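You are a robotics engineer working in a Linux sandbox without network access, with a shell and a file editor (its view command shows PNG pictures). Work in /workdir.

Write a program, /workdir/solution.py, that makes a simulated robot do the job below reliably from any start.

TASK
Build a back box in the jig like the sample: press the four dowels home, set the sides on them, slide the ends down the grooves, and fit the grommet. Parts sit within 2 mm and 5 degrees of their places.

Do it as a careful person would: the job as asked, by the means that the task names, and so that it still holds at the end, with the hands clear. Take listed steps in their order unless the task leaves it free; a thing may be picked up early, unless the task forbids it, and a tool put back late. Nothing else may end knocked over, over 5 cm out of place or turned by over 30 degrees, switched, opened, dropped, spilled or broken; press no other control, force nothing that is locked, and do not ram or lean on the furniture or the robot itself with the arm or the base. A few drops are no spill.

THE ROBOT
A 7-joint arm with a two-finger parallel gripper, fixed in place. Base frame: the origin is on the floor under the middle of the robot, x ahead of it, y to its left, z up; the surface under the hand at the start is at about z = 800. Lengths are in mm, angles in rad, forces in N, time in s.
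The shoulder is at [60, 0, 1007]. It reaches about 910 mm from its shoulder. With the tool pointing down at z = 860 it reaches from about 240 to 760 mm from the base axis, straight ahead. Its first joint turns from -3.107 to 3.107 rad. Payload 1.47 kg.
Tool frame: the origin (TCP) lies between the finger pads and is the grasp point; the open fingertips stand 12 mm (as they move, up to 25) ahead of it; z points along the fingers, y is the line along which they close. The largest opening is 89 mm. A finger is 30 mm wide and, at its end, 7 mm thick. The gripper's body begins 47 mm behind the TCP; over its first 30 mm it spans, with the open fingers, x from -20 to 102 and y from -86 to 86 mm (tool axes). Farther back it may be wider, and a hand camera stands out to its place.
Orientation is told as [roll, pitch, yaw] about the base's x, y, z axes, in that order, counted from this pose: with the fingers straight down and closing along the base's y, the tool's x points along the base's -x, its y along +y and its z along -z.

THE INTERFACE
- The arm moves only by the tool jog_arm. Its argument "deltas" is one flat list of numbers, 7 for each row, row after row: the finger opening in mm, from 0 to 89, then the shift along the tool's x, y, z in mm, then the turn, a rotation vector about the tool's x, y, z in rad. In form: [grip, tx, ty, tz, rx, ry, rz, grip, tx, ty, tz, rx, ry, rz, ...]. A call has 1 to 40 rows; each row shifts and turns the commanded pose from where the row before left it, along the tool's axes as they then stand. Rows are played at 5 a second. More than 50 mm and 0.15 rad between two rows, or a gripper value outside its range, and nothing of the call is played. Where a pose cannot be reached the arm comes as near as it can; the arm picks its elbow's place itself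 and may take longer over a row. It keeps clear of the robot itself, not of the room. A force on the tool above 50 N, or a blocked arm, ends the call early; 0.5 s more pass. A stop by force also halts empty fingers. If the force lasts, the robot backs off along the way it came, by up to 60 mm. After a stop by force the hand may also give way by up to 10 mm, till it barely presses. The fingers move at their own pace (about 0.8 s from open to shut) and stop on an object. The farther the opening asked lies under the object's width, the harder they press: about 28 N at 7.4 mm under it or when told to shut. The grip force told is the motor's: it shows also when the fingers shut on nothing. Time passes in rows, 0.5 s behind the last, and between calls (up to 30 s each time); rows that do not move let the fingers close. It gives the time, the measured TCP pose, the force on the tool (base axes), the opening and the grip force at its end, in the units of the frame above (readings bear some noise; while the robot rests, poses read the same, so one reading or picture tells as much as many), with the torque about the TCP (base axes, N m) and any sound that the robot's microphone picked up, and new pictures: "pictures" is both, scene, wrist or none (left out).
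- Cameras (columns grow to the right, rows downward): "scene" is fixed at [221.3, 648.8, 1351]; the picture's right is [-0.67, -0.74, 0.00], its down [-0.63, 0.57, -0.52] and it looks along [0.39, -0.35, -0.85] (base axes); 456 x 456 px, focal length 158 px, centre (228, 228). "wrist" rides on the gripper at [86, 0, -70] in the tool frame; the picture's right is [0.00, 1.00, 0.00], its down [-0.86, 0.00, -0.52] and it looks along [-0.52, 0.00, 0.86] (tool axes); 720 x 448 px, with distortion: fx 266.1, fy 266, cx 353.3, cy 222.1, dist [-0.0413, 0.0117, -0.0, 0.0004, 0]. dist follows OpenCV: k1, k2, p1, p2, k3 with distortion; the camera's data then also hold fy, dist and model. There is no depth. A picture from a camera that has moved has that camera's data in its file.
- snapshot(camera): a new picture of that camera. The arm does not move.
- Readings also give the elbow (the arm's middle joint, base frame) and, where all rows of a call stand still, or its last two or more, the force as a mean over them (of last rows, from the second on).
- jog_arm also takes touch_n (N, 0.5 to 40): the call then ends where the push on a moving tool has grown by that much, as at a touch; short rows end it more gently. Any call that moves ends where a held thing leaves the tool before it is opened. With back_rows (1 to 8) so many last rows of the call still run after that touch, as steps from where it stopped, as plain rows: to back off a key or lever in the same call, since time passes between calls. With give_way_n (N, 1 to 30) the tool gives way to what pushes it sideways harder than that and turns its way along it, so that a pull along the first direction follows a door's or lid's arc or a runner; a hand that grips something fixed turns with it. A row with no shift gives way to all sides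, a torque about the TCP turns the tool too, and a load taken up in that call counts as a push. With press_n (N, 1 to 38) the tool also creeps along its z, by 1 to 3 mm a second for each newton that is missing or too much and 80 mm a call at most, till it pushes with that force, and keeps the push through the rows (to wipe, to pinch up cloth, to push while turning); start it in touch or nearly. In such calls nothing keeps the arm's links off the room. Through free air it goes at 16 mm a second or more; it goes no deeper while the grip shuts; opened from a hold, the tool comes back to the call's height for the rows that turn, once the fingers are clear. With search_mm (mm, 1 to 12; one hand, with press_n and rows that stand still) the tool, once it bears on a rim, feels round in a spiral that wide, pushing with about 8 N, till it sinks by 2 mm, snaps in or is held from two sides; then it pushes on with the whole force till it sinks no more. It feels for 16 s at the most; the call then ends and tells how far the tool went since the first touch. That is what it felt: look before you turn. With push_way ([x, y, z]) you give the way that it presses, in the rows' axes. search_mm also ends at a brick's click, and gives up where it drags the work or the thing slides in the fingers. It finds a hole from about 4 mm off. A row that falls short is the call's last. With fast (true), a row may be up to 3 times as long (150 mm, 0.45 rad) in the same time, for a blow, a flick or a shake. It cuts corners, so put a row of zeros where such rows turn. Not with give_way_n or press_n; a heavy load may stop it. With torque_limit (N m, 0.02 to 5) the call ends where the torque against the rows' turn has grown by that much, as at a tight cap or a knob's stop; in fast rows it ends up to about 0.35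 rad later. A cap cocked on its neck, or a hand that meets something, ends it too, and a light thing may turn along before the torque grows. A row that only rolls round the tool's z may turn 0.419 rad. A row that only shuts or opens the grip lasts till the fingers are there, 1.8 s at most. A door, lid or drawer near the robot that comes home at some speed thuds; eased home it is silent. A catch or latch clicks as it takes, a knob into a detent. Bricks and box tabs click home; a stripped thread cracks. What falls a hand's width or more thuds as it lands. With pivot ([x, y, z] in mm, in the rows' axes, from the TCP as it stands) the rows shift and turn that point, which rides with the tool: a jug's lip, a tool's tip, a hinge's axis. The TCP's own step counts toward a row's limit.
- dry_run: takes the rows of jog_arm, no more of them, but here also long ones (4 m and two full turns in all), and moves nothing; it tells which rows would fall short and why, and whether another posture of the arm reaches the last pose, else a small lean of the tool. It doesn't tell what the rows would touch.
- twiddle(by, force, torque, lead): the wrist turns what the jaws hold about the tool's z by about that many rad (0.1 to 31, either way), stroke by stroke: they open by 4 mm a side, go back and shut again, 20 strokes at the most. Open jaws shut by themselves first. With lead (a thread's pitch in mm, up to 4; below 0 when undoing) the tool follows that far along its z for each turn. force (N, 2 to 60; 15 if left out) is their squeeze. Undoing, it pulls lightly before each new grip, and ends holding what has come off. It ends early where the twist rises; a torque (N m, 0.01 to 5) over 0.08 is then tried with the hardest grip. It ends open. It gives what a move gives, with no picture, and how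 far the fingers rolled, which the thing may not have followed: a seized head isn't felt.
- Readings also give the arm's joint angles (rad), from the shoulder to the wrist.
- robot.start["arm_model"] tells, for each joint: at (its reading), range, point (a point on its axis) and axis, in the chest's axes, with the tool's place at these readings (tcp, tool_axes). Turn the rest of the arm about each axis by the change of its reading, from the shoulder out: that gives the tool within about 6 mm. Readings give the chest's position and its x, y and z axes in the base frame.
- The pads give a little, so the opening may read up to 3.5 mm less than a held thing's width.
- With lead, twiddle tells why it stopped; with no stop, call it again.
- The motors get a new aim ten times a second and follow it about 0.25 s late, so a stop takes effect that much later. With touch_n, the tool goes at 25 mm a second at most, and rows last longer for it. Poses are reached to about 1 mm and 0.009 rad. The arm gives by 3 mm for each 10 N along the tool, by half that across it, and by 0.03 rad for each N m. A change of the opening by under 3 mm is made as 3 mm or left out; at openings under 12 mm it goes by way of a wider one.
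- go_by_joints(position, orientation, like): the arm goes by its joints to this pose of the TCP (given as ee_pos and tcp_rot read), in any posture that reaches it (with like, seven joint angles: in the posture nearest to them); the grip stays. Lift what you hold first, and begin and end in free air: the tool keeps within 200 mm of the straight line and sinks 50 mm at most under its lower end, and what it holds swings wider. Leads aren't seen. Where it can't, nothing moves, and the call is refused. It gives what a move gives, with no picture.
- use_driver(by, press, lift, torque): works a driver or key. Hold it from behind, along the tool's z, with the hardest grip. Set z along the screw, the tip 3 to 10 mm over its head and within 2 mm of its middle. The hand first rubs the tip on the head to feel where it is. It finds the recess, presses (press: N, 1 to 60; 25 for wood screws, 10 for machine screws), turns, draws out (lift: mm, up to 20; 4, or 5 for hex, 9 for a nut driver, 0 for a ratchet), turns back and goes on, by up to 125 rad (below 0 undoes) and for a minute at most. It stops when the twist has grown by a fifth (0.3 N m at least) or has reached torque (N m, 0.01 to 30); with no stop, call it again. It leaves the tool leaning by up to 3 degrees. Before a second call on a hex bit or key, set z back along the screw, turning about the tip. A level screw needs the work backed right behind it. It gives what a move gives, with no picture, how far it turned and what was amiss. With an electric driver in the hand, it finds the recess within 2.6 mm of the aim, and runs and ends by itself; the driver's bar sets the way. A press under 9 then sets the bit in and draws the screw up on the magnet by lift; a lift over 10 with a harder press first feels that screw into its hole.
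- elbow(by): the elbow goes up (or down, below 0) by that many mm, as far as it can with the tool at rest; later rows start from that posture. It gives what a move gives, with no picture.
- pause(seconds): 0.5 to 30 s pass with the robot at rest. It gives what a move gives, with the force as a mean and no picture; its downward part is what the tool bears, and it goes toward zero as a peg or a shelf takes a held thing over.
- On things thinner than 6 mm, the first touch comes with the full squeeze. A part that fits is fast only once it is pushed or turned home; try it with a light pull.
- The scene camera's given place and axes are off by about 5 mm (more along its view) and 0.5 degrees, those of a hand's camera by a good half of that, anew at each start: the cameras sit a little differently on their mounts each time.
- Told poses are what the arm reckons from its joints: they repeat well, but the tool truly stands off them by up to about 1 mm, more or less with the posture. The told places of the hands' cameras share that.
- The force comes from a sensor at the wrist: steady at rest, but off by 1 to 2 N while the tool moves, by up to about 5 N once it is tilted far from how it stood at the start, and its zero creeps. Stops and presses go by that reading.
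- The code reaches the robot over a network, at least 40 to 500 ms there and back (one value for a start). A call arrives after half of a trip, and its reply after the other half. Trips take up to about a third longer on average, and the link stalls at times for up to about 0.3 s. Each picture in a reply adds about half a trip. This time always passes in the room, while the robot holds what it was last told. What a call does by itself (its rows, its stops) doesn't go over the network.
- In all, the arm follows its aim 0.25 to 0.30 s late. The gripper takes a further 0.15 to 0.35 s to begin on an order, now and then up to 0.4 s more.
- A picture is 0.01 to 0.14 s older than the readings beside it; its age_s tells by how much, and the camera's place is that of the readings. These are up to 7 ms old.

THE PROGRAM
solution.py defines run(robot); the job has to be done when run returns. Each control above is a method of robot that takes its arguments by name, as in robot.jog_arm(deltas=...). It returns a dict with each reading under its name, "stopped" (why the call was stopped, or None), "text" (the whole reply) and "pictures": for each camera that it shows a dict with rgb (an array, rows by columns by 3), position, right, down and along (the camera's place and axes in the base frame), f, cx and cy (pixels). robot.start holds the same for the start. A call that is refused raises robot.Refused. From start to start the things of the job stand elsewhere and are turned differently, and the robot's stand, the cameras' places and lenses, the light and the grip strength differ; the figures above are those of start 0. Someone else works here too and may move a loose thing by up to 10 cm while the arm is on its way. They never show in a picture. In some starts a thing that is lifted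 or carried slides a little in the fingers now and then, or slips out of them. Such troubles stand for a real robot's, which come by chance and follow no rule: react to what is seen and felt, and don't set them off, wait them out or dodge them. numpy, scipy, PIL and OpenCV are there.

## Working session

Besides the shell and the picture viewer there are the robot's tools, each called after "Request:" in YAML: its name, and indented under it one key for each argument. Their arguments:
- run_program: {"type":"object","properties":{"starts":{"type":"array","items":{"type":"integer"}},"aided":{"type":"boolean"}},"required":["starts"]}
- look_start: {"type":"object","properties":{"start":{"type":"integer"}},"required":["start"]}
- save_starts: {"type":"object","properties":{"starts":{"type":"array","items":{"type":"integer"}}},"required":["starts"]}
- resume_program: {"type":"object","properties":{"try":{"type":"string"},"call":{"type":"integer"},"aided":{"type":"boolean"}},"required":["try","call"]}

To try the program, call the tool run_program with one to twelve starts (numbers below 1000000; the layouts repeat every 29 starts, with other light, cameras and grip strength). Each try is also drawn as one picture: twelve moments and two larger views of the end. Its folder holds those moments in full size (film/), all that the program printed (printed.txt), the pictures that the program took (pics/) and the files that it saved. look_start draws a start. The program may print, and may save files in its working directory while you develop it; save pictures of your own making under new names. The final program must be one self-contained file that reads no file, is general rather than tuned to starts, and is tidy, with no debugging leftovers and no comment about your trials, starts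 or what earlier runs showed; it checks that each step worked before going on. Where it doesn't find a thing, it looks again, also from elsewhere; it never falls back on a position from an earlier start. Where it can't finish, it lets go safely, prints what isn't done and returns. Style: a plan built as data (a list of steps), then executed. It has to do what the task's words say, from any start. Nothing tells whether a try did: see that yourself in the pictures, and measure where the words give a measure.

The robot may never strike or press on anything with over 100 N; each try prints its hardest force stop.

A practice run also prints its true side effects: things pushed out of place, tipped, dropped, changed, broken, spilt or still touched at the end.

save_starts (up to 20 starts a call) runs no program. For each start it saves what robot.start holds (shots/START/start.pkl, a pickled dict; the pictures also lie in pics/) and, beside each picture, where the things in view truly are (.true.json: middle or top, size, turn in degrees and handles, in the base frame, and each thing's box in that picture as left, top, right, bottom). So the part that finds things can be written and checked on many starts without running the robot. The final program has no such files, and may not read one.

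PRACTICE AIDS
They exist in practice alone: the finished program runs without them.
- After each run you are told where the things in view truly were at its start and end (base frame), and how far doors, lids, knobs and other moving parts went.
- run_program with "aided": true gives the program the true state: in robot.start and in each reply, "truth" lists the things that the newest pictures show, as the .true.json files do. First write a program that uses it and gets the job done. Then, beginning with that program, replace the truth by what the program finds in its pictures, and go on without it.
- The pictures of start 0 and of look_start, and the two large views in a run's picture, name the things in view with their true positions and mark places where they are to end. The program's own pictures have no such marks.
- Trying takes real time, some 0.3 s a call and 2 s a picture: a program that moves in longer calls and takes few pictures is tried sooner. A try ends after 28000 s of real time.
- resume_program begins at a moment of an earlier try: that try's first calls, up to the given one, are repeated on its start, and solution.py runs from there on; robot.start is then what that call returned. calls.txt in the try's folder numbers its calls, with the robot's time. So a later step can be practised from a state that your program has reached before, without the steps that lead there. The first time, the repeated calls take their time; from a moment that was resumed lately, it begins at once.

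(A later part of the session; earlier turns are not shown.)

```bash
cd /workdir && ls && cat build.sh && wc -l src/* && cat src/a_head.py src/b_view.py
```

```text
base.py
base2.py
base3.py
build.sh
cal0.py
dev.py
dump.py
ex1.py
ex2.py
ex3.py
ex4.py
ex5.py
fitk.py
he1.npy
kin.py
lay.py
mont.py
pics
runs
sh.sh
shots
solution.py
src
st1.py
start0
t.py
t1.py
t2.py
t3.py
t4.py
t5.py
v
vis0.py
zoom.py
cat src/[a-z]_*.py > solution.py && python3 -c "import solution" && date
   62 src/a_head.py
  273 src/b_view.py
   71 src/c_find.py
  157 src/d_arm.py
  208 src/f_job.py
   26 src/y_run.py
   23 src/z_dev.py
  820 total
"""Builds a back box in the jig: four dowels, two sides, two ends and a grommet."""
import cv2
import numpy as np
from scipy.ndimage import map_coordinates
from scipy.optimize import least_squares
from scipy.spatial.transform import Rotation

X, Y, UP = np.eye(3)
FINGERS_DOWN = np.diag([-1.0, 1.0, -1.0])


# ---------------------------------------------------------------- geometry

def turn(vector):
    return Rotation.from_rotvec(vector).as_matrix()


def turn_of(matrix):
    return Rotation.from_matrix(matrix).as_rotvec()


def unit(vector):
    return vector / (np.linalg.norm(vector, axis=-1, keepdims=True) + 1e-12)


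def wrap(angle, period=2 * np.pi):
    return (angle + period / 2) % period - period / 2


class Pose:
    """A place p (mm) and axes R; pose * other chains them, pose(points) carries points over."""

    def __init__(self, p=(0, 0, 0), R=None, yaw=0.0):
        self.p = np.array(p, float)
        self.R = turn(yaw * UP) if R is None else np.array(R, float)

    def __call__(self, *points):
        return np.asarray(points[0] if len(points) == 1 else points, float) @ self.R.T + self.p

    def __mul__(self, other):
        return Pose(self(other.p), self.R @ other.R)

    @property
    def inv(self):
        return Pose(-self.p @ self.R, self.R.T)

    @property
    def yaw(self):
        return np.arctan2(self.R[1, 0], self.R[0, 0])

    def moved(self, shift):
        """Shifted along the base axes."""
        return Pose(self.p + shift, self.R)

    def nudged(self, step):
        """Shifted by step[:3] and turned by step[3:], in its own axes."""
        return self * Pose(step[:3], turn(step[3:]))

    def gap_to(self, other):
        """Shift and turn, in the base axes, that lead from this pose to the other."""
        return np.r_[other.p - self.p, turn_of(other.R @ self.R.T)]


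# ---------------------------------------------------------------- pictures

class View:
    """One wrist picture. mount corrects the told place of the camera."""

    def __init__(self, picture, tool, opening, mount):
        self.rgb = picture["rgb"]
        self.smooth = cv2.GaussianBlur(self.rgb.astype(np.float32), (0, 0), 0.6)
        u, _, v = np.linalg.svd(np.array([picture[k] for k in ("right", "down", "along")], float).T)
        self.told = Pose(picture["position"], u @ v)
        self.focal = np.array([picture["f"], picture.get("fy", picture["f"])])
        self.centre = np.array([picture["cx"], picture["cy"]])
        self.lens = np.array(picture.get("dist", np.zeros(5)), float)
        self.tool, self.opening = tool, opening
        self.pose = self.told.nudged(mount)

    def bend(self, xy):
        k1, k2, p1, p2, k3 = self.lens
        x, y = xy[..., 0], xy[..., 1]
        r2 = x * x + y * y
        gain = 1 + r2 * (k1 + r2 * (k2 + r2 * k3))
        return np.stack([x * gain + 2 * p1 * x * y + p2 * (r2 + 2 * x * x),
                         y * gain + 2 * p2 * x * y + p1 * (r2 + 2 * y * y)], -1)

    def pixel(self, points):
        q = (np.asarray(points, float) - self.pose.p) @ self.pose.R
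        xy = np.clip(q[..., :2] / np.maximum(q[..., 2:], 1e-3), -3, 3)
        return self.bend(xy) * self.focal + self.centre

    def ray(self, pixels):
        bent = (np.asarray(pixels, float) - self.centre) / self.focal
        xy = bent.copy()
        for _ in range(8):
            xy += bent - self.bend(xy)
        return np.concatenate([xy, np.ones_like(xy[..., :1])], -1) @ self.pose.R.T

    def at_height(self, pixels, z):
        ray = self.ray(pixels)
        return self.pose.p + ray * ((z - self.pose.p[2]) / ray[..., 2:])

    def sample(self, pixels, image=None):
        image = self.smooth if image is None else image
        flat = np.asarray(pixels, np.float32).reshape(-1, 2)
        flat = np.pad(flat, ((0, 1024 - len(flat) % 1024), (0, 0))).reshape(-1, 1024, 2)
        values = cv2.remap(image, flat, None, cv2.INTER_CUBIC, borderMode=cv2.BORDER_REPLICATE)
        shape = np.shape(pixels)[:-1]
        return values.reshape((-1,) + image.shape[2:])[:int(np.prod(shape))].reshape(shape + image.shape[2:])

    def sees(self, points, margin=3):
        """Which points lie in the picture and not behind the hand."""
        pixels = self.pixel(points)
        rows, columns = self.rgb.shape[:2]
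        inside = (pixels > margin).all(-1) & (pixels < [columns - margin, rows - 32]).all(-1)
        return inside & ~self.hand().hides(self.tool.inv(self.pose.p), self.tool.inv(points))

    def hand(self):
        tip, half = fingertip(self.opening), self.opening / 2
        blocks = []
        for sign in (-1, 1):
            blocks += [Block((-FINGER, FINGER), sorted((sign * half, sign * (half + 10))), (tip - 25, tip + 1)),
                       Block((-17, 17), sorted((sign * half, sign * (half + 22))), (-47, tip - 25)),
                       Block((-17, 17), sorted((sign * (half + 10), sign * 86)), (-47, tip - 40))]
        return Shape(blocks)


FINGER = 16


def fingertip(opening):
    """How far the fingertips stand ahead of the TCP."""
    return np.interp(opening, [0, 30, 40, 60, 89], [25, 25, 24, 21, 12.4])


class Block:
    def __init__(self, xs, ys, zs):
        self.low, self.high = np.array([xs, ys, zs], float).T

    def holds(self, points):
        return ((points > self.low) & (points < self.high)).all(-1)

    def hides(self, eye, points):
        way = points - eye
        way = np.where(np.abs(way) < 1e-9, 1e-9, way)
        a, b = (self.low + 0.02 - eye) / way, (self.high - 0.02 - eye) / way
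        enter, leave = np.minimum(a, b).max(-1), np.maximum(a, b).min(-1)
        return (enter < leave) & (enter < 1) & (leave > 0)


class Shape:
    """A part made of blocks, with points along its edges."""

    def __init__(self, blocks, spacing=None):
        self.blocks = blocks
        self.low = np.min([b.low for b in blocks], 0)
        self.high = np.max([b.high for b in blocks], 0)
        if spacing:
            self.points, self.ways = self.edge_points(spacing)

    def holds(self, points):
        return np.any([b.holds(points) for b in self.blocks], 0)

    def hides(self, eye, points):
        return np.any([b.hides(eye, points) for b in self.blocks], 0)

    def edge_points(self, spacing):
        found = {}
        for axis in range(3):
            along, u, v = np.roll(np.eye(3), -axis, 0)
            cuts = np.unique([[b.low[axis], b.high[axis]] for b in self.blocks])
            stations = []
            for a, b in zip(cuts, cuts[1:]):
                count = int(np.clip((b - a) / spacing, 2, 24)) if b - a > 2 else 0
                stations += list(a + (b - a) * (np.arange(count) + 0.5) / max(count, 1))
            corners = {(p @ u, q @ v) for b in self.blocks for p in (b.low, b.high) for q in (b.low, b.high)}
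            for cu, cv in corners:
                points = np.outer(stations, along) + cu * u + cv * v
                filled = sum(self.holds(points + 0.05 * (i * u + j * v)).astype(int) for i in (-1, 1) for j in (-1, 1))
                found.update({tuple(p): along for p in points[filled % 2 == 1]})
        return np.array(list(found)), np.array(list(found.values()))

    def edges(self, eye):
        shown = ~self.hides(eye, self.points)
        return self.points[shown], self.ways[shown]


class Rod(Shape):
    """A round pin along z, with chamfered ends; its outline depends on the viewpoint."""

    def __init__(self, radius, length):
        super().__init__([Block((-radius, radius), (-radius, radius), (-length / 2, length / 2))])
        self.radius, self.half = radius, length / 2

    def edges(self, eye):
        toward = unit(eye * [1, 1, 0])
        across = np.cross(UP, toward)
        heights = np.linspace(1.5 - self.half, self.half - 1.5, 12)
        points = [s * self.radius * across + h * UP for s in (-1, 1) for h in heights]
        ways = [UP] * len(points)
        for end in (-1, 1):
            outward = -toward if end * eye[2] > self.half else toward
            for a in np.linspace(-1.1, 1.1, 7):
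                spoke = np.cos(a) * outward + np.sin(a) * across
                points.append((self.radius - 0.3) * spoke + end * (self.half - 0.3) * UP)
                ways.append(np.cross(UP, spoke))
        return np.array(points), np.array(ways)


class Plate(Shape):
    """The top of the plywood back: its outline and its holes."""

    def __init__(self, length, width, holes, radius):
        super().__init__([Block((-length / 2, length / 2), (-width / 2, width / 2), (-10, 0))], 4)
        top = self.points[:, 2] == 0
        spokes = np.array([turn(a * UP) @ X for a in np.linspace(0, 2 * np.pi, 12, endpoint=False)])
        self.points = np.vstack([self.points[top]] + [(x, y, 0) + radius * spokes for x, y in holes])
        self.ways = np.vstack([self.ways[top]] + [np.cross(UP, spokes)] * len(holes))


class Profiles:
    """The colour steps across a shape's edges, where a guess of its pose puts them in one view."""
    STEP = 0.25

    def __init__(self, view, shape, guess, reach, others=()):
        self.steps = np.arange(-reach, reach + 1e-6, self.STEP)
        points, ways = shape.edges(guess.inv(view.pose.p))
        shown = view.sees(guess(points))
        for other, pose in others:
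            shown &= ~other.hides(pose.inv(view.pose.p), pose.inv(guess(points)))
        self.points, ways = points[shown], ways[shown]
        self.pixels = view.pixel(guess(self.points))
        along = unit(view.pixel(guess(self.points + 0.1 * ways)) - self.pixels)
        self.across = along[:, ::-1] * [1, -1]
        grid = (self.pixels[:, None, None] + self.across[:, None, None] * self.steps[:, None, None]
                + along[:, None, None] * np.array([-1.2, 0, 1.2])[:, None])
        colour = np.sqrt(np.maximum(view.sample(grid).mean(2), 0) + 8)
        self.strength = np.linalg.norm(np.gradient(colour, self.STEP, axis=1), axis=-1)
        self.slope = np.stack([self.offsets(view, guess.nudged(n)) / n.sum()
                               for n in np.diag([0.1] * 3 + [0.001] * 3)], -1)

    def offsets(self, view, pose):
        return ((view.pixel(pose(self.points)) - self.pixels) * self.across).sum(-1)

    def support(self, nudges):
        """For each nudge of the pose, how much of the edges then lies on colour steps."""
        index = np.rint((nudges @ self.slope.T - self.steps[0]) / self.STEP).astype(int)
        worth = self.strength / (self.strength + 0.4)
        values = worth[np.arange(len(worth)), np.clip(index, 0, len(self.steps) - 1)]
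        return np.where((index >= 0) & (index < len(self.steps)), values, 0.15).sum(-1)

    def peaks(self):
        """Offset (pixels) and weight of the colour step that each edge point belongs to."""
        near = self.strength * np.exp(-(self.steps / self.steps[-1]) ** 2)
        rows = np.arange(len(near))
        index = np.clip(near.argmax(1), 2, len(self.steps) - 3)
        a, b, c = (self.strength[rows, index + k] for k in (-2, 0, 2))
        shift = np.clip((a - c) / np.minimum(a - 2 * b + c, -1e-6), -2, 2)
        return np.stack([self.steps[index] + shift * self.STEP, (b / (b + 0.4)) ** 2 * (b > 0.12)])


def fit(views, shape, guess, slack, others=()):
    """Lays a shape's edges on the pictures; slack is how far off the guess may be, in its own six axes.

    Returns the pose and the share of the edge points that then lie on an edge in the pictures.
    """
    slack = np.array(slack, float)
    free = slack > 0

    def profiles(pose, reach):
        found = [Profiles(view, shape, pose, reach, others) for view in views]
        return found, np.vstack([f.slope for f in found])

    _, slope = profiles(guess, 1)
    if len(slope) < 8:
        return guess, 0.0
    found, _ = profiles(guess, np.clip(np.ceil(np.percentile(np.abs(slope) @ slack, 80)), 3, 40))
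    random, spread, best = np.random.default_rng(0), slack, np.zeros((1, 6))
    for count in (4000, 1000, 1000, 1000, 500):
        trials = best[random.integers(len(best), size=count)] + random.uniform(-1, 1, (count, 6)) * spread
        trials = np.vstack([best, np.clip(trials, -slack, slack)])
        best = trials[np.argsort(-sum(f.support(trials) for f in found))[:12]]
        spread = spread * 0.4
    total = best[0]
    pose, prior = guess.nudged(total), np.diag(0.1 / slack[free] ** 2)
    for reach in (2, 1.5, 1.5):
        found, slope = profiles(pose, reach)
        if len(slope) < 8:
            return guess, 0.0
        offsets, weights = np.hstack([f.peaks() for f in found])
        step = np.zeros(6)
        for _ in range(6):
            misfit = offsets - slope @ step
            weighted = slope[:, free].T * weights / (1 + (misfit / 0.5) ** 2)
            step[free] = np.linalg.solve(weighted @ slope[:, free] + prior, weighted @ offsets - prior @ total[free])
        pose, total = pose.nudged(step), total + step
    return pose, float(np.mean((np.abs(misfit) < 0.6) & (weights > 0.08)))


def calibrate(views, back, height):
    """Finds the back and the camera's true place on the hand together, from views turned several ways."""
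    marks = []
    for view in views:
        pose, share = fit([view], BACK, back, (6, 6, 6, 0.015, 0.015, 0.03))
        if share > 0.5:
            found = Profiles(view, BACK, pose, 1.5)
            marks.append((view, found, *found.peaks()))
    if len(marks) < 3:
        return None

    def misfit(values):
        pose, parts = Pose((*values[:2], height), yaw=values[2]), [values[3:6] / 10, values[6:] / 0.01]
        for view, found, offsets, weights in marks:
            view.pose = view.told.nudged(values[3:])
            parts.append((found.offsets(view, pose) - offsets) * np.sqrt(weights))
        return np.concatenate(parts)

    values = least_squares(misfit, np.r_[back.p[:2], back.yaw, np.zeros(6)], x_scale="jac").x
    values = least_squares(misfit, values, x_scale="jac", loss="soft_l1", f_scale=0.3).x
    note("calib", values, len(marks), "rms", np.sqrt(np.mean(misfit(values) ** 2)))  #dev
    return Pose((*values[:2], height), yaw=values[2]), values[3:]


# The parts, each about its middle, as they stand in the box (z up).
HOLES = [(x, y) for y in (44, -44) for x in (-62, 62)]
BACK = Plate(200, 100, HOLES, 3.1)
DOWEL = Rod(3, 26)
SIDE = Shape([Block((-100, 100), (-6, 1), (-21, 21))]
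             + [Block(xs, (1, 6), (-21, 21)) for xs in ((-100, -92.2), (-83.8, 83.8), (92.2, 100))], 3)
PLAIN_END = Shape([Block((-42.5, 42.5), (-4, 4), (-21, 21))], 2.5)
NOTCHED_END = Shape([Block((-42.5, 42.5), (-4, 4), (-21, -1))]
                    + [Block(xs, (-4, 4), (-1, 21)) for xs in ((-42.5, -9), (9, 42.5))], 2.5)
GROMMET = Shape([Block((-8.7, 8.7), (-4.3, 4.3), (-8.5, 13.5))]
                + [Block((-13.5, 13.5), ys, (-13.5, 13.5)) for ys in ((-7.3, -4.3), (4.3, 7.3))], 2)
```

```bash
cd /workdir && cat src/c_find.py src/d_arm.py
```

```text
# ---------------------------------------------------------------- finding things

class Map:
    """A square grid on a level plane, for laying pictures flat."""

    def __init__(self, centre, half, pitch):
        self.centre, self.pitch, self.size = np.array(centre, float), pitch, 2 * int(half / pitch) + 1
        line = (np.arange(self.size) - self.size // 2) * pitch
        self.points = self.centre + np.stack([*np.meshgrid(line, line), np.zeros((self.size,) * 2)], -1)

    def best_places(self, layers, score, count, step, apart, span=np.pi):
        """The best poses by score(mean), where mean(length, width, x, y) averages the layers over a rectangle."""
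        middle, found = (self.size // 2,) * 2, []
        for yaw in np.arange(0, span, step):
            turned = cv2.warpAffine(layers.astype(np.float32), cv2.getRotationMatrix2D(middle, np.degrees(yaw), 1),
                                    (self.size,) * 2)

            def mean(length, width, x=0, y=0):
                box = [2 * int(side / self.pitch / 2) + 1 for side in (length, width)]
                shift = [-int(round(v / self.pitch)) for v in (y, x)]
                return np.roll(cv2.blur(turned, box, borderType=cv2.BORDER_CONSTANT), shift, (0, 1))

            scores = score(mean).astype(np.float32)
            for _ in range(count):
                _, best, _, cell = cv2.minMaxLoc(scores)
                offset = turn(yaw * UP) @ (*(np.subtract(cell, middle) * self.pitch), 0)
                found.append((best, Pose(self.centre + offset, yaw=yaw)))
                cv2.circle(scores, cell, int(apart / self.pitch), -1e9, -1)
        places = []
        for best, pose in sorted(found, key=lambda f: -f[0]):
            if all(np.linalg.norm(pose.p - other.p) > apart or abs(wrap(pose.yaw - other.yaw, span)) > 0.3
                   for _, other in places):
                places.append((best, pose))
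        return places[:count]


def dark_holes(view, back):
    """How many of the back's holes show dark and empty."""
    ring = np.array([turn(a * UP) @ (5, 0, 0) for a in np.arange(8) * np.pi / 4])
    count = 0
    for x, y in HOLES:
        if view.sees(back(x, y, 0)[None])[0]:
            count += (view.sample(view.pixel(back(x, y, 0)[None])).mean()
                      < 0.75 * np.median(view.sample(view.pixel(back(ring + (x, y, 0)))).mean(-1)))
    return count


def find_back(view, around, height):
    """The plywood back: a plain, light rectangle in a darker frame, with holes in the right places."""
    plane = Map((*around[:2], height), 520, 2.5)
    seen = view.sees(plane.points)[..., None]
    colour = view.sample(view.pixel(plane.points)).clip(0) + 4
    light = colour.mean(-1, keepdims=True)
    hue = colour[..., ::2] / light
    layers = np.dstack([np.log(light), hue, (hue ** 2).sum(-1)]) * seen
    layers = np.dstack([layers, seen])

    def score(mean):
        inner, edge, outer = mean(185, 85), mean(205, 105), mean(225, 125)
        ring = outer * 225 * 125 - edge * 205 * 105
        shown = inner[..., 4]
        inner, ring = inner / (shown[..., None] + 1e-3), ring / (np.abs(ring[..., 4:]) + 10)
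        motley = np.sqrt(np.maximum(inner[..., 3] - (inner[..., 1:3] ** 2).sum(-1), 0))
        return np.where(shown > 0.75, (inner[..., 0] - ring[..., 0]) / (motley + 0.03), -1)

    for _, guess in plane.best_places(layers, score, 5, np.radians(4), 30):
        pose, share = fit([view], BACK, guess, (8, 8, 10, 0, 0, 0.06))
        if share > 0.5 and dark_holes(view, pose) >= 3:
            return pose
    return None

# ---------------------------------------------------------------- the arm

class Trouble(Exception):
    """A step did not go as it should."""


def grasp(point, heading, lean=0.0):
    """The tool at a point, fingers down, the camera toward heading; lean tips the fingers that way."""
    return Pose(point, turn(heading * UP) @ turn(-lean * Y) @ np.diag([1.0, -1.0, -1.0]))


class Arm:
    """Moves the tool to poses, keeps track of the commanded one, and allows for the arm's give."""
    JOINT_STIFFNESS = np.array([3100, 1170, 820, 1250, 320, 285, 1e4])  # N m per rad
    GIVE_ALONG, GIVE_ROUND = 0.36, 0.015  # mm per N, rad per N m
    REACH = 642  # shoulder to wrist, with the elbow still a little bent

    def __init__(self, robot):
        self.robot, self.model = robot, robot.start["arm_model"]
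        self.joint_points = np.array(self.model["point"]) + robot.start["chest position"]
        self.shoulder = self.joint_points[0]
        self.mount, self.zero = np.zeros(6), np.zeros(6)
        self.opening = 89
        self.read(robot.start)
        self.aim = self.pose

    def read(self, reply):
        self.reply = reply
        self.pose = Pose(reply["ee_pos"], Rotation.from_euler("xyz", reply["tcp_rot"]).as_matrix() @ FINGERS_DOWN)
        self.width = reply["width"]
        self.raw = np.r_[reply.get("mean force", reply["contact_force"]), reply["torque"]]
        self.clicked = bool(reply.get("heard"))
        picture = (reply.get("pictures") or {}).get("wrist")
        self.view = View(picture, self.pose, self.width, self.mount) if picture else None

    @property
    def load(self):
        """Force and torque on the tool."""
        return self.raw - self.zero

    def tare(self):
        self.zero = self.raw.copy()

    def move(self, *goals, step=40, still=0, look=False, touch=None):
        """Goes through the goals in straight lines. Returns whether a touch ended the move."""
        rows, last = [], self.aim
        for goal in goals:
            gap = last.gap_to(goal)
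            shift, spin = gap[:3], last.R.T @ gap[3:]
            most = 0.3 if np.linalg.norm(spin[:2]) + np.linalg.norm(shift) < 1e-9 else 0.14
            count = max(1, int(np.ceil(max(np.linalg.norm(shift) / step, np.linalg.norm(spin) / most))))
            rows += [[self.opening, *(shift / count @ last.R @ turn(spin * k / count)), *(spin / count)]
                     for k in range(count)]
            last = goal
        rows += [[self.opening] + [0] * 6] * (max(still, 2) if look else still)
        while rows:
            part, rows = rows[:40], rows[40:]
            options = {"touch_n": touch} if touch else {}
            if look and not rows:
                options["pictures"] = "wrist"
            self.read(self.robot.jog_arm(deltas=[float(v) for row in part for v in row], **options))
            stopped = self.reply.get("stopped")
            if stopped and touch and "as was asked" in stopped:
                way = unit(last.p - self.aim.p)
                self.aim = self.aim.moved(way * (way @ (self.pose.p - self.aim.p)))
                trace(self)  #dev
                return True
            if stopped:
                self.aim = self.pose
                trace(self)  #dev
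                raise Trouble(stopped)
            self.aim = last if not rows else self.aim  #dev
            trace(self)  #dev
        self.aim = last
        return False

    def fingers(self, opening, **options):
        self.opening = opening
        self.move(still=2, **options)

    def outward(self, point):
        return np.arctan2(*(point - self.shoulder)[1::-1])

    def bearing(self, pose):
        """Where the camera stands round the tool, counted from outward; the wrist can't pass half a turn."""
        return wrap(np.arctan2(pose.R[0, 1], -pose.R[1, 1]) - self.outward(pose.p))

    def travel(self, goal, height, **options):
        """Up to that height, across while turning the way that the wrist allows, and down to the goal."""
        start = self.aim.moved(UP * max(0, height - self.aim.p[2]))
        end = goal.moved(UP * max(0, height - goal.p[2]))
        swing = self.bearing(end) - self.bearing(start) + wrap(self.outward(end.p) - self.outward(start.p))
        rest = turn_of(turn(-swing * UP) @ end.R @ start.R.T)
        count = 1 + int(abs(swing) / 1.4)
        way = [Pose(start.p + (end.p - start.p) * t, turn(swing * t * UP) @ turn(rest * t) @ start.R)
               for t in np.arange(1, count + 1) / count]
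        rise = [start, start] if start.p[2] > self.aim.p[2] + 5 else []
        sink = [end, goal] if end.p[2] > goal.p[2] + 1 else []
        self.move(*rise, *way, *sink, **options)
        self.check_arrival()

    def check_arrival(self):
        gap = self.pose.gap_to(self.aim)
        far = np.linalg.norm(gap[:3]) + 100 * np.linalg.norm(gap[3:])
        if far > 4:
            goal, self.aim = self.aim, self.pose
            self.move(goal, still=2, look=self.view is not None)

    def reaches(self, pose):
        hand = pose(0, 0, -247)
        inward = self.shoulder - hand
        wrist = hand + 76 * unit(inward - (inward @ pose.R[:, 2]) * pose.R[:, 2])
        return np.linalg.norm(wrist - self.shoulder) < self.REACH

    def settle(self, goal, point=(0, 0, 0), within=0.4, tries=3):
        """Brings a point of the tool over its place at the goal, as closely as the motors allow."""
        if np.abs(self.aim.gap_to(goal) * [1, 1, 1, 100, 100, 100]).max() > 1.5:
            self.move(goal, step=10, still=2)
        for _ in range(tries):
            gap = (goal(point) - self.pose(point)) * [1, 1, 0]
            if np.abs(gap).max() < within:
                break
            self.move(self.aim.moved(gap), still=2)

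    def compliance(self):
        """How the tool gives (mm, rad) for a force and torque on it, in this posture."""
        chain, columns = Pose(), []
        changes = np.array(self.reply["joint angles"]) - self.model["at"]
        for axis, point, change in zip(np.array(self.model["axis"]), self.joint_points, changes):
            columns.append(np.r_[np.cross(chain.R @ axis, self.pose.p - chain(point)) / 1000, chain.R @ axis])
            chain = chain * Pose(point - turn(axis * change) @ point, turn(axis * change))
        jacobian = np.array(columns).T
        give = jacobian / self.JOINT_STIFFNESS @ jacobian.T
        give[:3] *= 1000
        give[:3, :3] += self.GIVE_ALONG * np.outer(self.pose.R[:, 2], self.pose.R[:, 2])
        give[3:, 3:] += self.GIVE_ROUND * np.eye(3)
        return give

    def bear(self, goal, force, point, **options):
        """Aims so that the tool stands plumb over the goal, at its present height, pushing down at point."""
        give = self.compliance()
        lever = goal.R @ np.array(point, float) / 1000
        off = self.aim.gap_to(self.pose) + give @ (np.r_[force * UP, np.cross(lever, force * UP)] - self.load)
        place = np.r_[goal.p[:2], self.pose.p[2]]
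        self.move(Pose(place - off[:3], turn(-off[3:]) @ goal.R), step=4, still=2, **options)

    def press(self, goal, force, point, rise=6):
        """Pushes straight down, harder and harder, until the force or the goal is reached or it clicks."""
        for _ in range(30):
            try:
                self.bear(goal, min(max(self.load[2], 0) + rise, force + 1), point)
            except Trouble:
                break
            if self.clicked or self.load[2] > force - 1.5 or self.pose.p[2] < goal.p[2]:
                break
        return self.clicked
```

```bash
cd /workdir && cat src/f_job.py src/y_run.py src/z_dev.py dev.py sh.sh lay.py
```

```text
class Job:
    def __init__(self, robot):
        self.arm = Arm(robot)
        self.back = None
        self.placed = {}
        self.held = None

    @property
    def ahead(self):
        return self.back.yaw + np.pi / 2

    def others(self):
        return [(shape, self.back * pose) for shape, pose in self.placed.values()]

    def look(self, point, heading, lean=0.0, clear=80):
        arm = self.arm
        goal = grasp(point, heading, lean)
        while not arm.reaches(goal):
            out = arm.outward(goal.p)
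            goal = Pose(goal.p, turn(0.03 * np.array([np.sin(out), -np.cos(out), 0])) @ goal.R)
        arm.travel(goal, self.back.p[2] + clear, look=True, still=3)
        return arm.view

    def survey(self):
        arm = self.arm
        self.known = {n: truth(arm, n) for n in ("plywood back", "grooved side", "cable grommet")}
        out = arm.outward(arm.pose.p)
        arm.travel(grasp(arm.shoulder * [1, 1, 0] + turn(out * UP) @ (450, 0, 1150), out, 0.35), 0, look=True)
        b = (truth(arm, "plywood back") or self.known["plywood back"])[0]
        self.back = DEV["ref"] = b.moved(5 * UP)
        views = []
        for point, heading in (((10, -35, 110), np.pi / 2), ((0, -25, 70), np.pi), ((0, -25, 70), 0), ((-10, -35, 60), np.pi / 2)):
            views.append(self.look(self.back(point), self.back.yaw + heading, clear=60))
        arm.opening = 0
        arm.move(grasp(self.back(0, -20, 36), self.ahead), still=2)
        arm.tare()
        arm.move(arm.aim.moved(-20 * UP), step=1.5, touch=2)
        self.back, arm.mount = calibrate(views, self.back, arm.pose.p[2] - 25)
        DEV["ref"] = self.back
        for v in views:
            P, q = fit([v], BACK, self.back, (2, 2, 0, 0, 0, .01)); note("back", fmt(P), q)
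        arm.opening = 89
        for point in ((-120, -100, 220), (-260, -100, 220), (160, -60, 220)):
            self.look(self.back(point), self.ahead, 0.3)
            for n in ("grooved side", "cable grommet"):
                if len(truth(arm, n)) >= len(self.known[n]): self.known[n] = truth(arm, n)

    def lean_for(self, *spots):
        """The least lean with which the fingertips reach all these spots."""
        for lean in np.arange(0, 0.5, np.radians(1)):
            if all(self.arm.reaches(grasp(p, self.ahead, lean) * Pose((0, 0, -25))) for p in spots):
                break
        return lean

    def pick(self, shape, part, pinch, heading, lean, opening, slack, others=(), above=30):
        arm = self.arm
        tool = lambda: grasp(part(pinch), heading(part), lean) * Pose((0, 0, -25))
        arm.opening = opening
        arm.travel(tool().moved(above * UP), self.back.p[2] + 80, look=True, still=3)
        part, share = fit([arm.view], shape, part, slack, others)
        note("part", fmt(part), share)
        arm.tare()
        arm.move(tool(), step=10, still=2)
        arm.settle(tool(), (0, 0, 25))
        self.held = arm.pose.inv * part
        arm.fingers(0)

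    def hover(self, shape, place, gap, slack, clear=45):
        arm = self.arm
        goal = self.back * place * self.held.inv
        arm.move(arm.aim.moved(12 * UP), step=4)
        arm.travel(goal.moved(gap * UP), max(goal.p[2] + gap, goal.p[2] + clear), look=True, still=3)
        arm.tare()
        hand = arm.view.told * self.cit.inv if False else arm.pose
        part, share = fit([arm.view], shape, hand * self.held, slack)
        note("in hand", fmt(part, hand * self.held), share)
        back, share = fit([arm.view], BACK, self.back, (1.5, 1.5, 0, 0, 0, .01), self.others() + [(shape, part)])
        note("back", fmt(back), share)
        for name, (s, pose) in self.placed.items():
            P, q = fit([arm.view], s, back * pose, (1.5, 1.5, 1.5, 0, 0, 0 if s is DOWEL else .01), [(shape, part), (BACK, back)] + [(a, back * b) for n, (a, b) in self.placed.items() if n != name])
            if q: note(name, fmt(P, back * pose), q)
        return back, hand.inv * part

    def top_press(self, point, force, lean=0.0):
        arm = self.arm
        goal = grasp(point, self.ahead, lean) * Pose((0, 0, -25))
        arm.press(goal.moved(-2 * UP), force, (0, 0, 25), rise=7)

    def dowel(self, index):
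        arm = self.arm
        place = Pose((*HOLES[index], 5))
        top = self.back(*HOLES[index], 18)
        lean = self.lean_for(top + 20 * UP)
        holder = [(Shape([Block((-60, 60), (-15, 15), (-16, -4))]), self.back * Pose((0, -125, 0)))]
        self.pick(DOWEL, self.back * Pose((-45 + 30 * index, -125, 1)), (0, 0, 2), lambda p: self.ahead, lean, 16, (2, 2, 0, 0, 0, 0), holder, above=25)
        back, held = self.hover(DOWEL, place, 12, (1.5, 1.5, 0, 0, 0, 0), clear=35)
        goal = back * place * held.inv
        tip = held(0, 0, -13)
        arm.move(goal.moved(10 * UP), step=4, still=2)
        arm.settle(goal.moved(10 * UP), tip)
        arm.bear(goal, 0, tip) if False else None
        arm.move(arm.aim.moved(-5 * UP), step=2, still=2)
        arm.press(goal, 12, tip, rise=5)
        note("depth", -(back.inv(arm.pose(tip)))[2])
        arm.bear(goal, 1, tip)
        arm.fingers(16)
        tool = grasp(back(*HOLES[index], 18), self.ahead, lean) * Pose((0, 0, -25))
        arm.move(tool.moved(12 * UP), step=10)
        arm.fingers(0)
        arm.tare()
        arm.settle(tool.moved(12 * UP), (0, 0, 25), within=0.6)
        arm.move(arm.aim.moved(-12 * UP), step=1.5, touch=2)
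        arm.press(tool.moved(-1 * UP), 40, (0, 0, 25), rise=6)
        note("top", back.inv(arm.pose(0, 0, 25)))
        arm.bear(tool, 0, (0, 0, 25))
        arm.move(tool.moved(15 * UP), step=10)
        self.placed["dowel%d" % index] = (DOWEL, place)

    def side(self, index):
        arm = self.arm
        place = [Pose((0, 44, 21), yaw=np.pi), Pose((0, -44, 21))][index]
        guess = self.known["grooved side"][index]
        guess = Pose((*guess.p[:2], self.back.p[2] + 5), guess.R)
        h = arm.outward(guess.p) + wrap(guess.yaw - arm.outward(guess.p), np.pi)
        arm.opening = 30
        v = self.look(guess.p + 70 * UP, h)
        fits = [fit([v], SIDE, guess * Pose(yaw=a), (4, 4, 0, 0, 0, .04)) for a in (0, np.pi)]
        note("side", [(fmt(P), round(q, 2)) for P, q in fits])
        part = max(fits, key=lambda f: f[1])[0]
        self.pick(SIDE, part, (0, 0, 1), lambda p: h + wrap(p.yaw - h, np.pi), 0, 30, (2, 2, 0, 0, 0, .02), above=45)
        back, held = self.hover(SIDE, place, 24, (2, 1.5, 0, 0, 0, .01), clear=55)
        goal = back * place * held.inv
        tip = held(0, 0, -21)
        arm.move(goal.moved(21 * UP), step=4, still=2)
        arm.settle(goal.moved(21 * UP), tip)
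        arm.move(arm.aim.moved(-21 * UP), step=1.5, touch=2)
        arm.move(look=True)
        arm.press(goal, 13, tip, rise=4)
        note("height", back.inv(arm.pose(tip)))
        arm.bear(goal, 1, tip)
        arm.fingers(30)
        arm.move(arm.aim.moved(35 * UP), step=10, look=True)
        arm.opening = 0
        for x in (0, -62, 62):
            tool = grasp(back(x, place.p[1], 42), self.ahead) * Pose((0, 0, -25))
            arm.travel(tool.moved(22 * UP if x == 0 else 10 * UP), 0, still=2)
            arm.tare()
            arm.move(arm.aim.moved(-25 * UP), step=2, touch=2)
            arm.press(tool.moved(-1 * UP), 40, (0, 0, 25), rise=6)
            note("top", back.inv(arm.pose(0, 0, 25)))
            arm.bear(tool, 0, (0, 0, 25))
            arm.move(arm.aim.moved(10 * UP), step=10)
            if x == 0 and back.inv(arm.pose(0, 0, 25))[2] < 52.8: break
        self.placed["side%d" % index] = (SIDE, place)

    def slide_in(self, goal, tip, start, name):
        arm = self.arm
        arm.move(goal.moved(start * UP), step=4, still=2)
        for dx, dy in ((0, 0), (.6, 0), (-.6, 0), (0, .7), (0, -.7), (1.2, 0), (-1.2, 0)):
            g = goal.moved(self.back.R @ (dx, dy, 0))
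            arm.settle(g.moved(start * UP), tip, within=0.3)
            note("offset", self.back.R.T @ (arm.pose(tip) - goal(tip)), "yaw", np.degrees(goal.gap_to(arm.pose)[5]))
            arm.move(arm.aim.moved(-7 * UP), step=2, still=2)
            if arm.pose.p[2] < goal.p[2] + start - 5.5: break
        else:
            raise Trouble("no way in")
        arm.move(arm.aim.moved((goal.p[2] - arm.aim.p[2] - 2) * UP), step=3, touch=4)
        arm.press(goal.moved(-UP), 13, tip, rise=5)
        note("height", arm.pose.p[2] - goal.p[2])
        arm.bear(goal, 1, tip)
        arm.fingers(26)
        arm.move(arm.aim.moved(42 * UP), step=10, look=True)

    def top(self, x, y, z, force):
        arm = self.arm
        arm.fingers(0)
        tool = grasp(self.back(x, y, z), self.ahead) * Pose((0, 0, -25))
        arm.tare()
        arm.settle(tool.moved((arm.aim.p[2] - tool.p[2]) * UP), (0, 0, 25), within=1)
        arm.move(arm.aim.moved(-35 * UP), step=2, touch=2)
        arm.press(tool.moved(-1 * UP), force, (0, 0, 25), rise=6)
        note("top", self.back.inv(arm.pose(0, 0, 25)))
        arm.bear(tool, 0, (0, 0, 25))
        arm.move(arm.aim.moved(15 * UP), step=10)

    def end(self, index):
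        arm = self.arm
        shape = (PLAIN_END, NOTCHED_END)[index]
        place = Pose(((-88, 88)[index], 0, 21), yaw=np.pi / 2)
        rack = [(Shape([Block((160, 250), (-70, 40), (-16, -8))]), self.back)]
        self.pick(shape, self.back * Pose((181 + 48 * index, -15, 9), yaw=np.pi / 2), (0, 0, -7), lambda p: p.yaw, 0, 24, (2, 2, 0, 0, 0, .02), rack, above=45)
        back, held = self.hover(shape, place, 47, (2, 1.5, 0, 0, 0, .015), clear=56)
        self.slide_in(back * place * held.inv, held(0, 0, -21), 44.5, "end")
        self.top(place.p[0], 25 * index, 42, 30)
        self.placed["end%d" % index] = (shape, place)

    def grommet(self):
        arm = self.arm
        place = Pose((88, 0, 28.5), yaw=np.pi / 2)
        guess = self.known["cable grommet"][0]
        guess = Pose((*guess.p[:2], self.back.p[2] - 3), yaw=guess.yaw + np.pi / 2)
        h = arm.outward(guess.p) + wrap(guess.yaw - arm.outward(guess.p), np.pi)
        guess = Pose(guess.p, yaw=h)
        self.pick(GROMMET, guess, (0, 0, -2), lambda p: p.yaw, 0, 30, (3, 3, 0, 0, 0, .08), above=30)
        back, held = self.hover(GROMMET, place, 34, (2, 1.5, 0, 0, 0, .02), clear=45)
        self.slide_in(back * place * held.inv, held(0, 0, -13.5), 29.5, "grommet")
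        self.top(88, 0, 42, 40)

def save(job, name):
    P = lambda p: (p.p.tolist(), p.R.tolist())
    pickle.dump(dict(call=DEV['n'], back=P(job.back), mount=job.arm.mount.tolist(), aim=P(job.arm.aim), opening=job.arm.opening,
                     placed={k: P(v[1]) for k, v in job.placed.items()}), open(f'state_{name}.pkl', 'wb'))
    print('STATE', name, DEV['n'])

def run(robot):
    job = Job(robot)
    try:
        job.survey(); save(job, 'survey')
        for i in range(4): job.dowel(i)
        save(job, 'dowels')
        for i in range(2): job.side(i)
        save(job, 'sides')
        for i in range(2): job.end(i)
        save(job, 'ends')
        job.grommet()
        job.look(job.back(0, -20, 110), job.ahead)
    except Trouble as t:
        print('TROUBLE', t)
        job.arm.opening = 60
        job.look(job.arm.pose.p + 40 * UP, job.ahead)
        job.look(job.back(0, -60, 140), job.ahead)
    finally:
        pickle.dump(DEV['log'], open('log.pkl', 'wb'))

import pickle, sys, inspect
np.set_printoptions(suppress=True, linewidth=220, precision=2)
DEV = dict(n=0, log=[], ref=Pose(), quiet=False)
LOG = []
def say(*a):
    LOG.append(' '.join(map(str, a))); open('trace.txt', 'a').write(LOG[-1] + '\n')
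def note(*a): say('   ', *[round(float(x), 2) if isinstance(x, (float, np.floating)) else x for x in a])
def fmt(P, ref=None):
    Q = (ref or DEV['ref']).inv * P
    return f'{Q.p.round(2)} rpy {Rotation.from_matrix(Q.R).as_euler("xyz", degrees=True).round(2)}'
def trace(arm):
    DEV['n'] += 1; r = DEV['ref']; o = arm.reply
    who = '<'.join(f.function for f in inspect.stack(0)[2:4])
    DEV['log'].append(dict({k: v for k, v in o.items() if k not in ('pictures', 'truth')}, aim=(arm.aim.p, arm.aim.R), load=arm.load, who=who, mount=arm.mount, pic=arm.view is not None, ref=(r.p, r.R)))
    R = r.R.T @ arm.pose.R
    f1 = lambda v, n=1: '[' + ' '.join(f'{x:.{n}f}' for x in v) + ']'
    say(DEV['n'], who[:22], f1(r.inv(arm.pose.p)), 'a' + f1((arm.aim.p - arm.pose.p) @ r.R), 'z' + f1(np.degrees(R[:2, 2])), 'h%.1f' % np.degrees(np.arctan2(R[0, 1], -R[1, 1])),
          'F' + f1(arm.load[:3] @ r.R), 'T' + f1(arm.load[3:] @ r.R, 2), 'w', o['width'], (o.get('stopped') or '').replace('stopped in row', 'STOP').replace('the force on the tool', 'F')[:44], o.get('heard') or '', 'PIC' if arm.view else '')
def truth(arm, name):
    T = arm.reply.get('truth') or []
    if isinstance(T, dict): T = T['things']
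    return [Pose(t['centre'], yaw=np.radians(t['yaw'])) for t in T if t['name'] == name]
import json,glob,pickle,sys,os
import numpy as np
for f in sorted(glob.glob('/workdir/src/[a-z]_*.py')): exec(compile(open(f).read(),f,'exec'))
from mont import mont
np.set_printoptions(suppress=True,linewidth=200,precision=2)
CAM_IN_TOOL=Pose((86.7,.6,-71.4),np.array([(0,1,.0027),(-.8563,.0015,-.5165),(-.5165,-.0023,.8563)]).T)
def loadview(f,mount=np.zeros(6),opening=89,cit=CAM_IN_TOOL):
    d=json.load(open(f.replace('.png','.json'))); d['rgb']=cv2.imread(f)[...,::-1].copy()
    v=View(d,None,opening,mount); v.tool=v.told*cit.inv; v.file=f; return v
def draw(v,things,z=3,pad=25,gam=.6,box=None):
    pts=[]
    for sh,P in things:
        p,_=sh.edges(P.inv(v.pose.p)); p=P(p); pts.append(v.pixel(p[v.sees(p)]))
    a=np.vstack(pts)
    if box is None:
        if not len(a): return np.zeros((10,10,3),np.uint8)
        x0,y0=np.maximum(a.min(0)-pad,0).astype(int); x1,y1=(a.max(0)+pad).astype(int)
    else: x0,y0,x1,y1=box
    im=(255*(v.rgb[y0:y1,x0:x1,::-1]/255.)**gam).astype(np.uint8); im=cv2.resize(im,None,fx=z,fy=z,interpolation=cv2.INTER_CUBIC)
    for q,c in zip(pts,[(0,255,0),(255,255,0),(0,255,255),(255,0,255)]*9):
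        for u in q: cv2.circle(im,tuple(np.rint(((u-[x0,y0]+.5)*z-.5)*16).astype(int)),14,c,-1,cv2.LINE_AA,4)
    return im
def runviews(run):
    log=pickle.load(open(f'runs/{run}/log.pkl','rb')); F=sorted(glob.glob(f'runs/{run}/pics/*_wrist.png')); F=[f for f in F if not f.endswith('000_wrist.png')]
    out={}
    for f,(i,o) in zip(F,[(i,o) for i,o in enumerate(log) if o['pic']]):
        d=json.load(open(f.replace('.png','.json'))); d['rgb']=cv2.imread(f)[...,::-1].copy()
        tool=Pose(o['ee_pos'],Rotation.from_euler('xyz',o['tcp_rot']).as_matrix()@FINGERS_DOWN)
        v=View(d,tool,o['width'],log[-1]['mount']); v.file=f; v.who=o['who']; v.back=Pose(*log[-1]['ref']); out[i+1]=v
    return out
def cut(v,box,z=3,gam=.7):
    x0,y0,x1,y1=box; im=v.rgb[y0:y1,x0:x1,::-1].astype(float); im=255*np.clip(im/np.percentile(im,99.5),0,1)**gam
    return cv2.resize(im.astype(np.uint8),None,fx=z,fy=z,interpolation=cv2.INTER_CUBIC)
show () 
{ 
    awk -v a=$2 -v b=$3 '{ if ($1+0>0) n=$1+0 } n>=a&&n<=b' runs/$1/trace.txt | cut -c1-150 | sed -E 's/ h[-0-9.]+ / /; s/<[a-z_]*//'
}
import json,pickle,numpy as np
from vis0 import Rz
def layout(s):
    T={}
    for c in ('scene','wrist'):
        for t in json.load(open(f'shots/{s}/pics/000_{c}.true.json'))['things']:
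            T[(t['name'],tuple(t['centre']))]=t
    T=list(T.values()); g=lambda n:[t for t in T if t['name']==n]
    if g('plywood back'): c=np.array(g('plywood back')[0]['centre']);a=np.radians(g('plywood back')[0]['yaw'])
    else:
        a=np.radians(g('wooden dowel')[0]['yaw']); c=np.mean([t['centre'] for t in g('wooden dowel')],0)+Rz(a)@[0,125,-6]
    return c,a,g
if __name__=='__main__':
  from base import rot_of
  for s in range(29):
    d=pickle.load(open(f'shots/{s}/start.pkl','rb')); c,a,g=layout(s); sh=np.array(d['arm_model']['point'][0])+d['chest position']
    r=lambda p:int(np.hypot(*(np.array(p)-sh)[:2]))
    az=lambda p:np.degrees(np.arctan2(p[1]-sh[1],p[0]-sh[0]))
    w=d['pictures']['wrist']; R=np.array(d['arm_model']['tool_axes']).T
    print(s,sh.round(),'back',c[:2].round(),'az-localy',round(az(c)-np.degrees(a)-90),'holes',[r(c+Rz(a)@[x,44,0]) for x in(-62,0,62)],'ends',r(g('notched end')[0]['centre']),'sides',[(r(t['centre']),round((t['yaw']-az(t['centre'])+90)%180-90)) for t in g('grooved side')],'grom',[(r(t['centre']),round((t['yaw']-az(t['centre'])+90)%180-90)) for t in g('cable grommet')],(R.T@(w['position']-d['ee_pos'])).round(1),w['cx'],w['cy'],w['dist'][0])
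```

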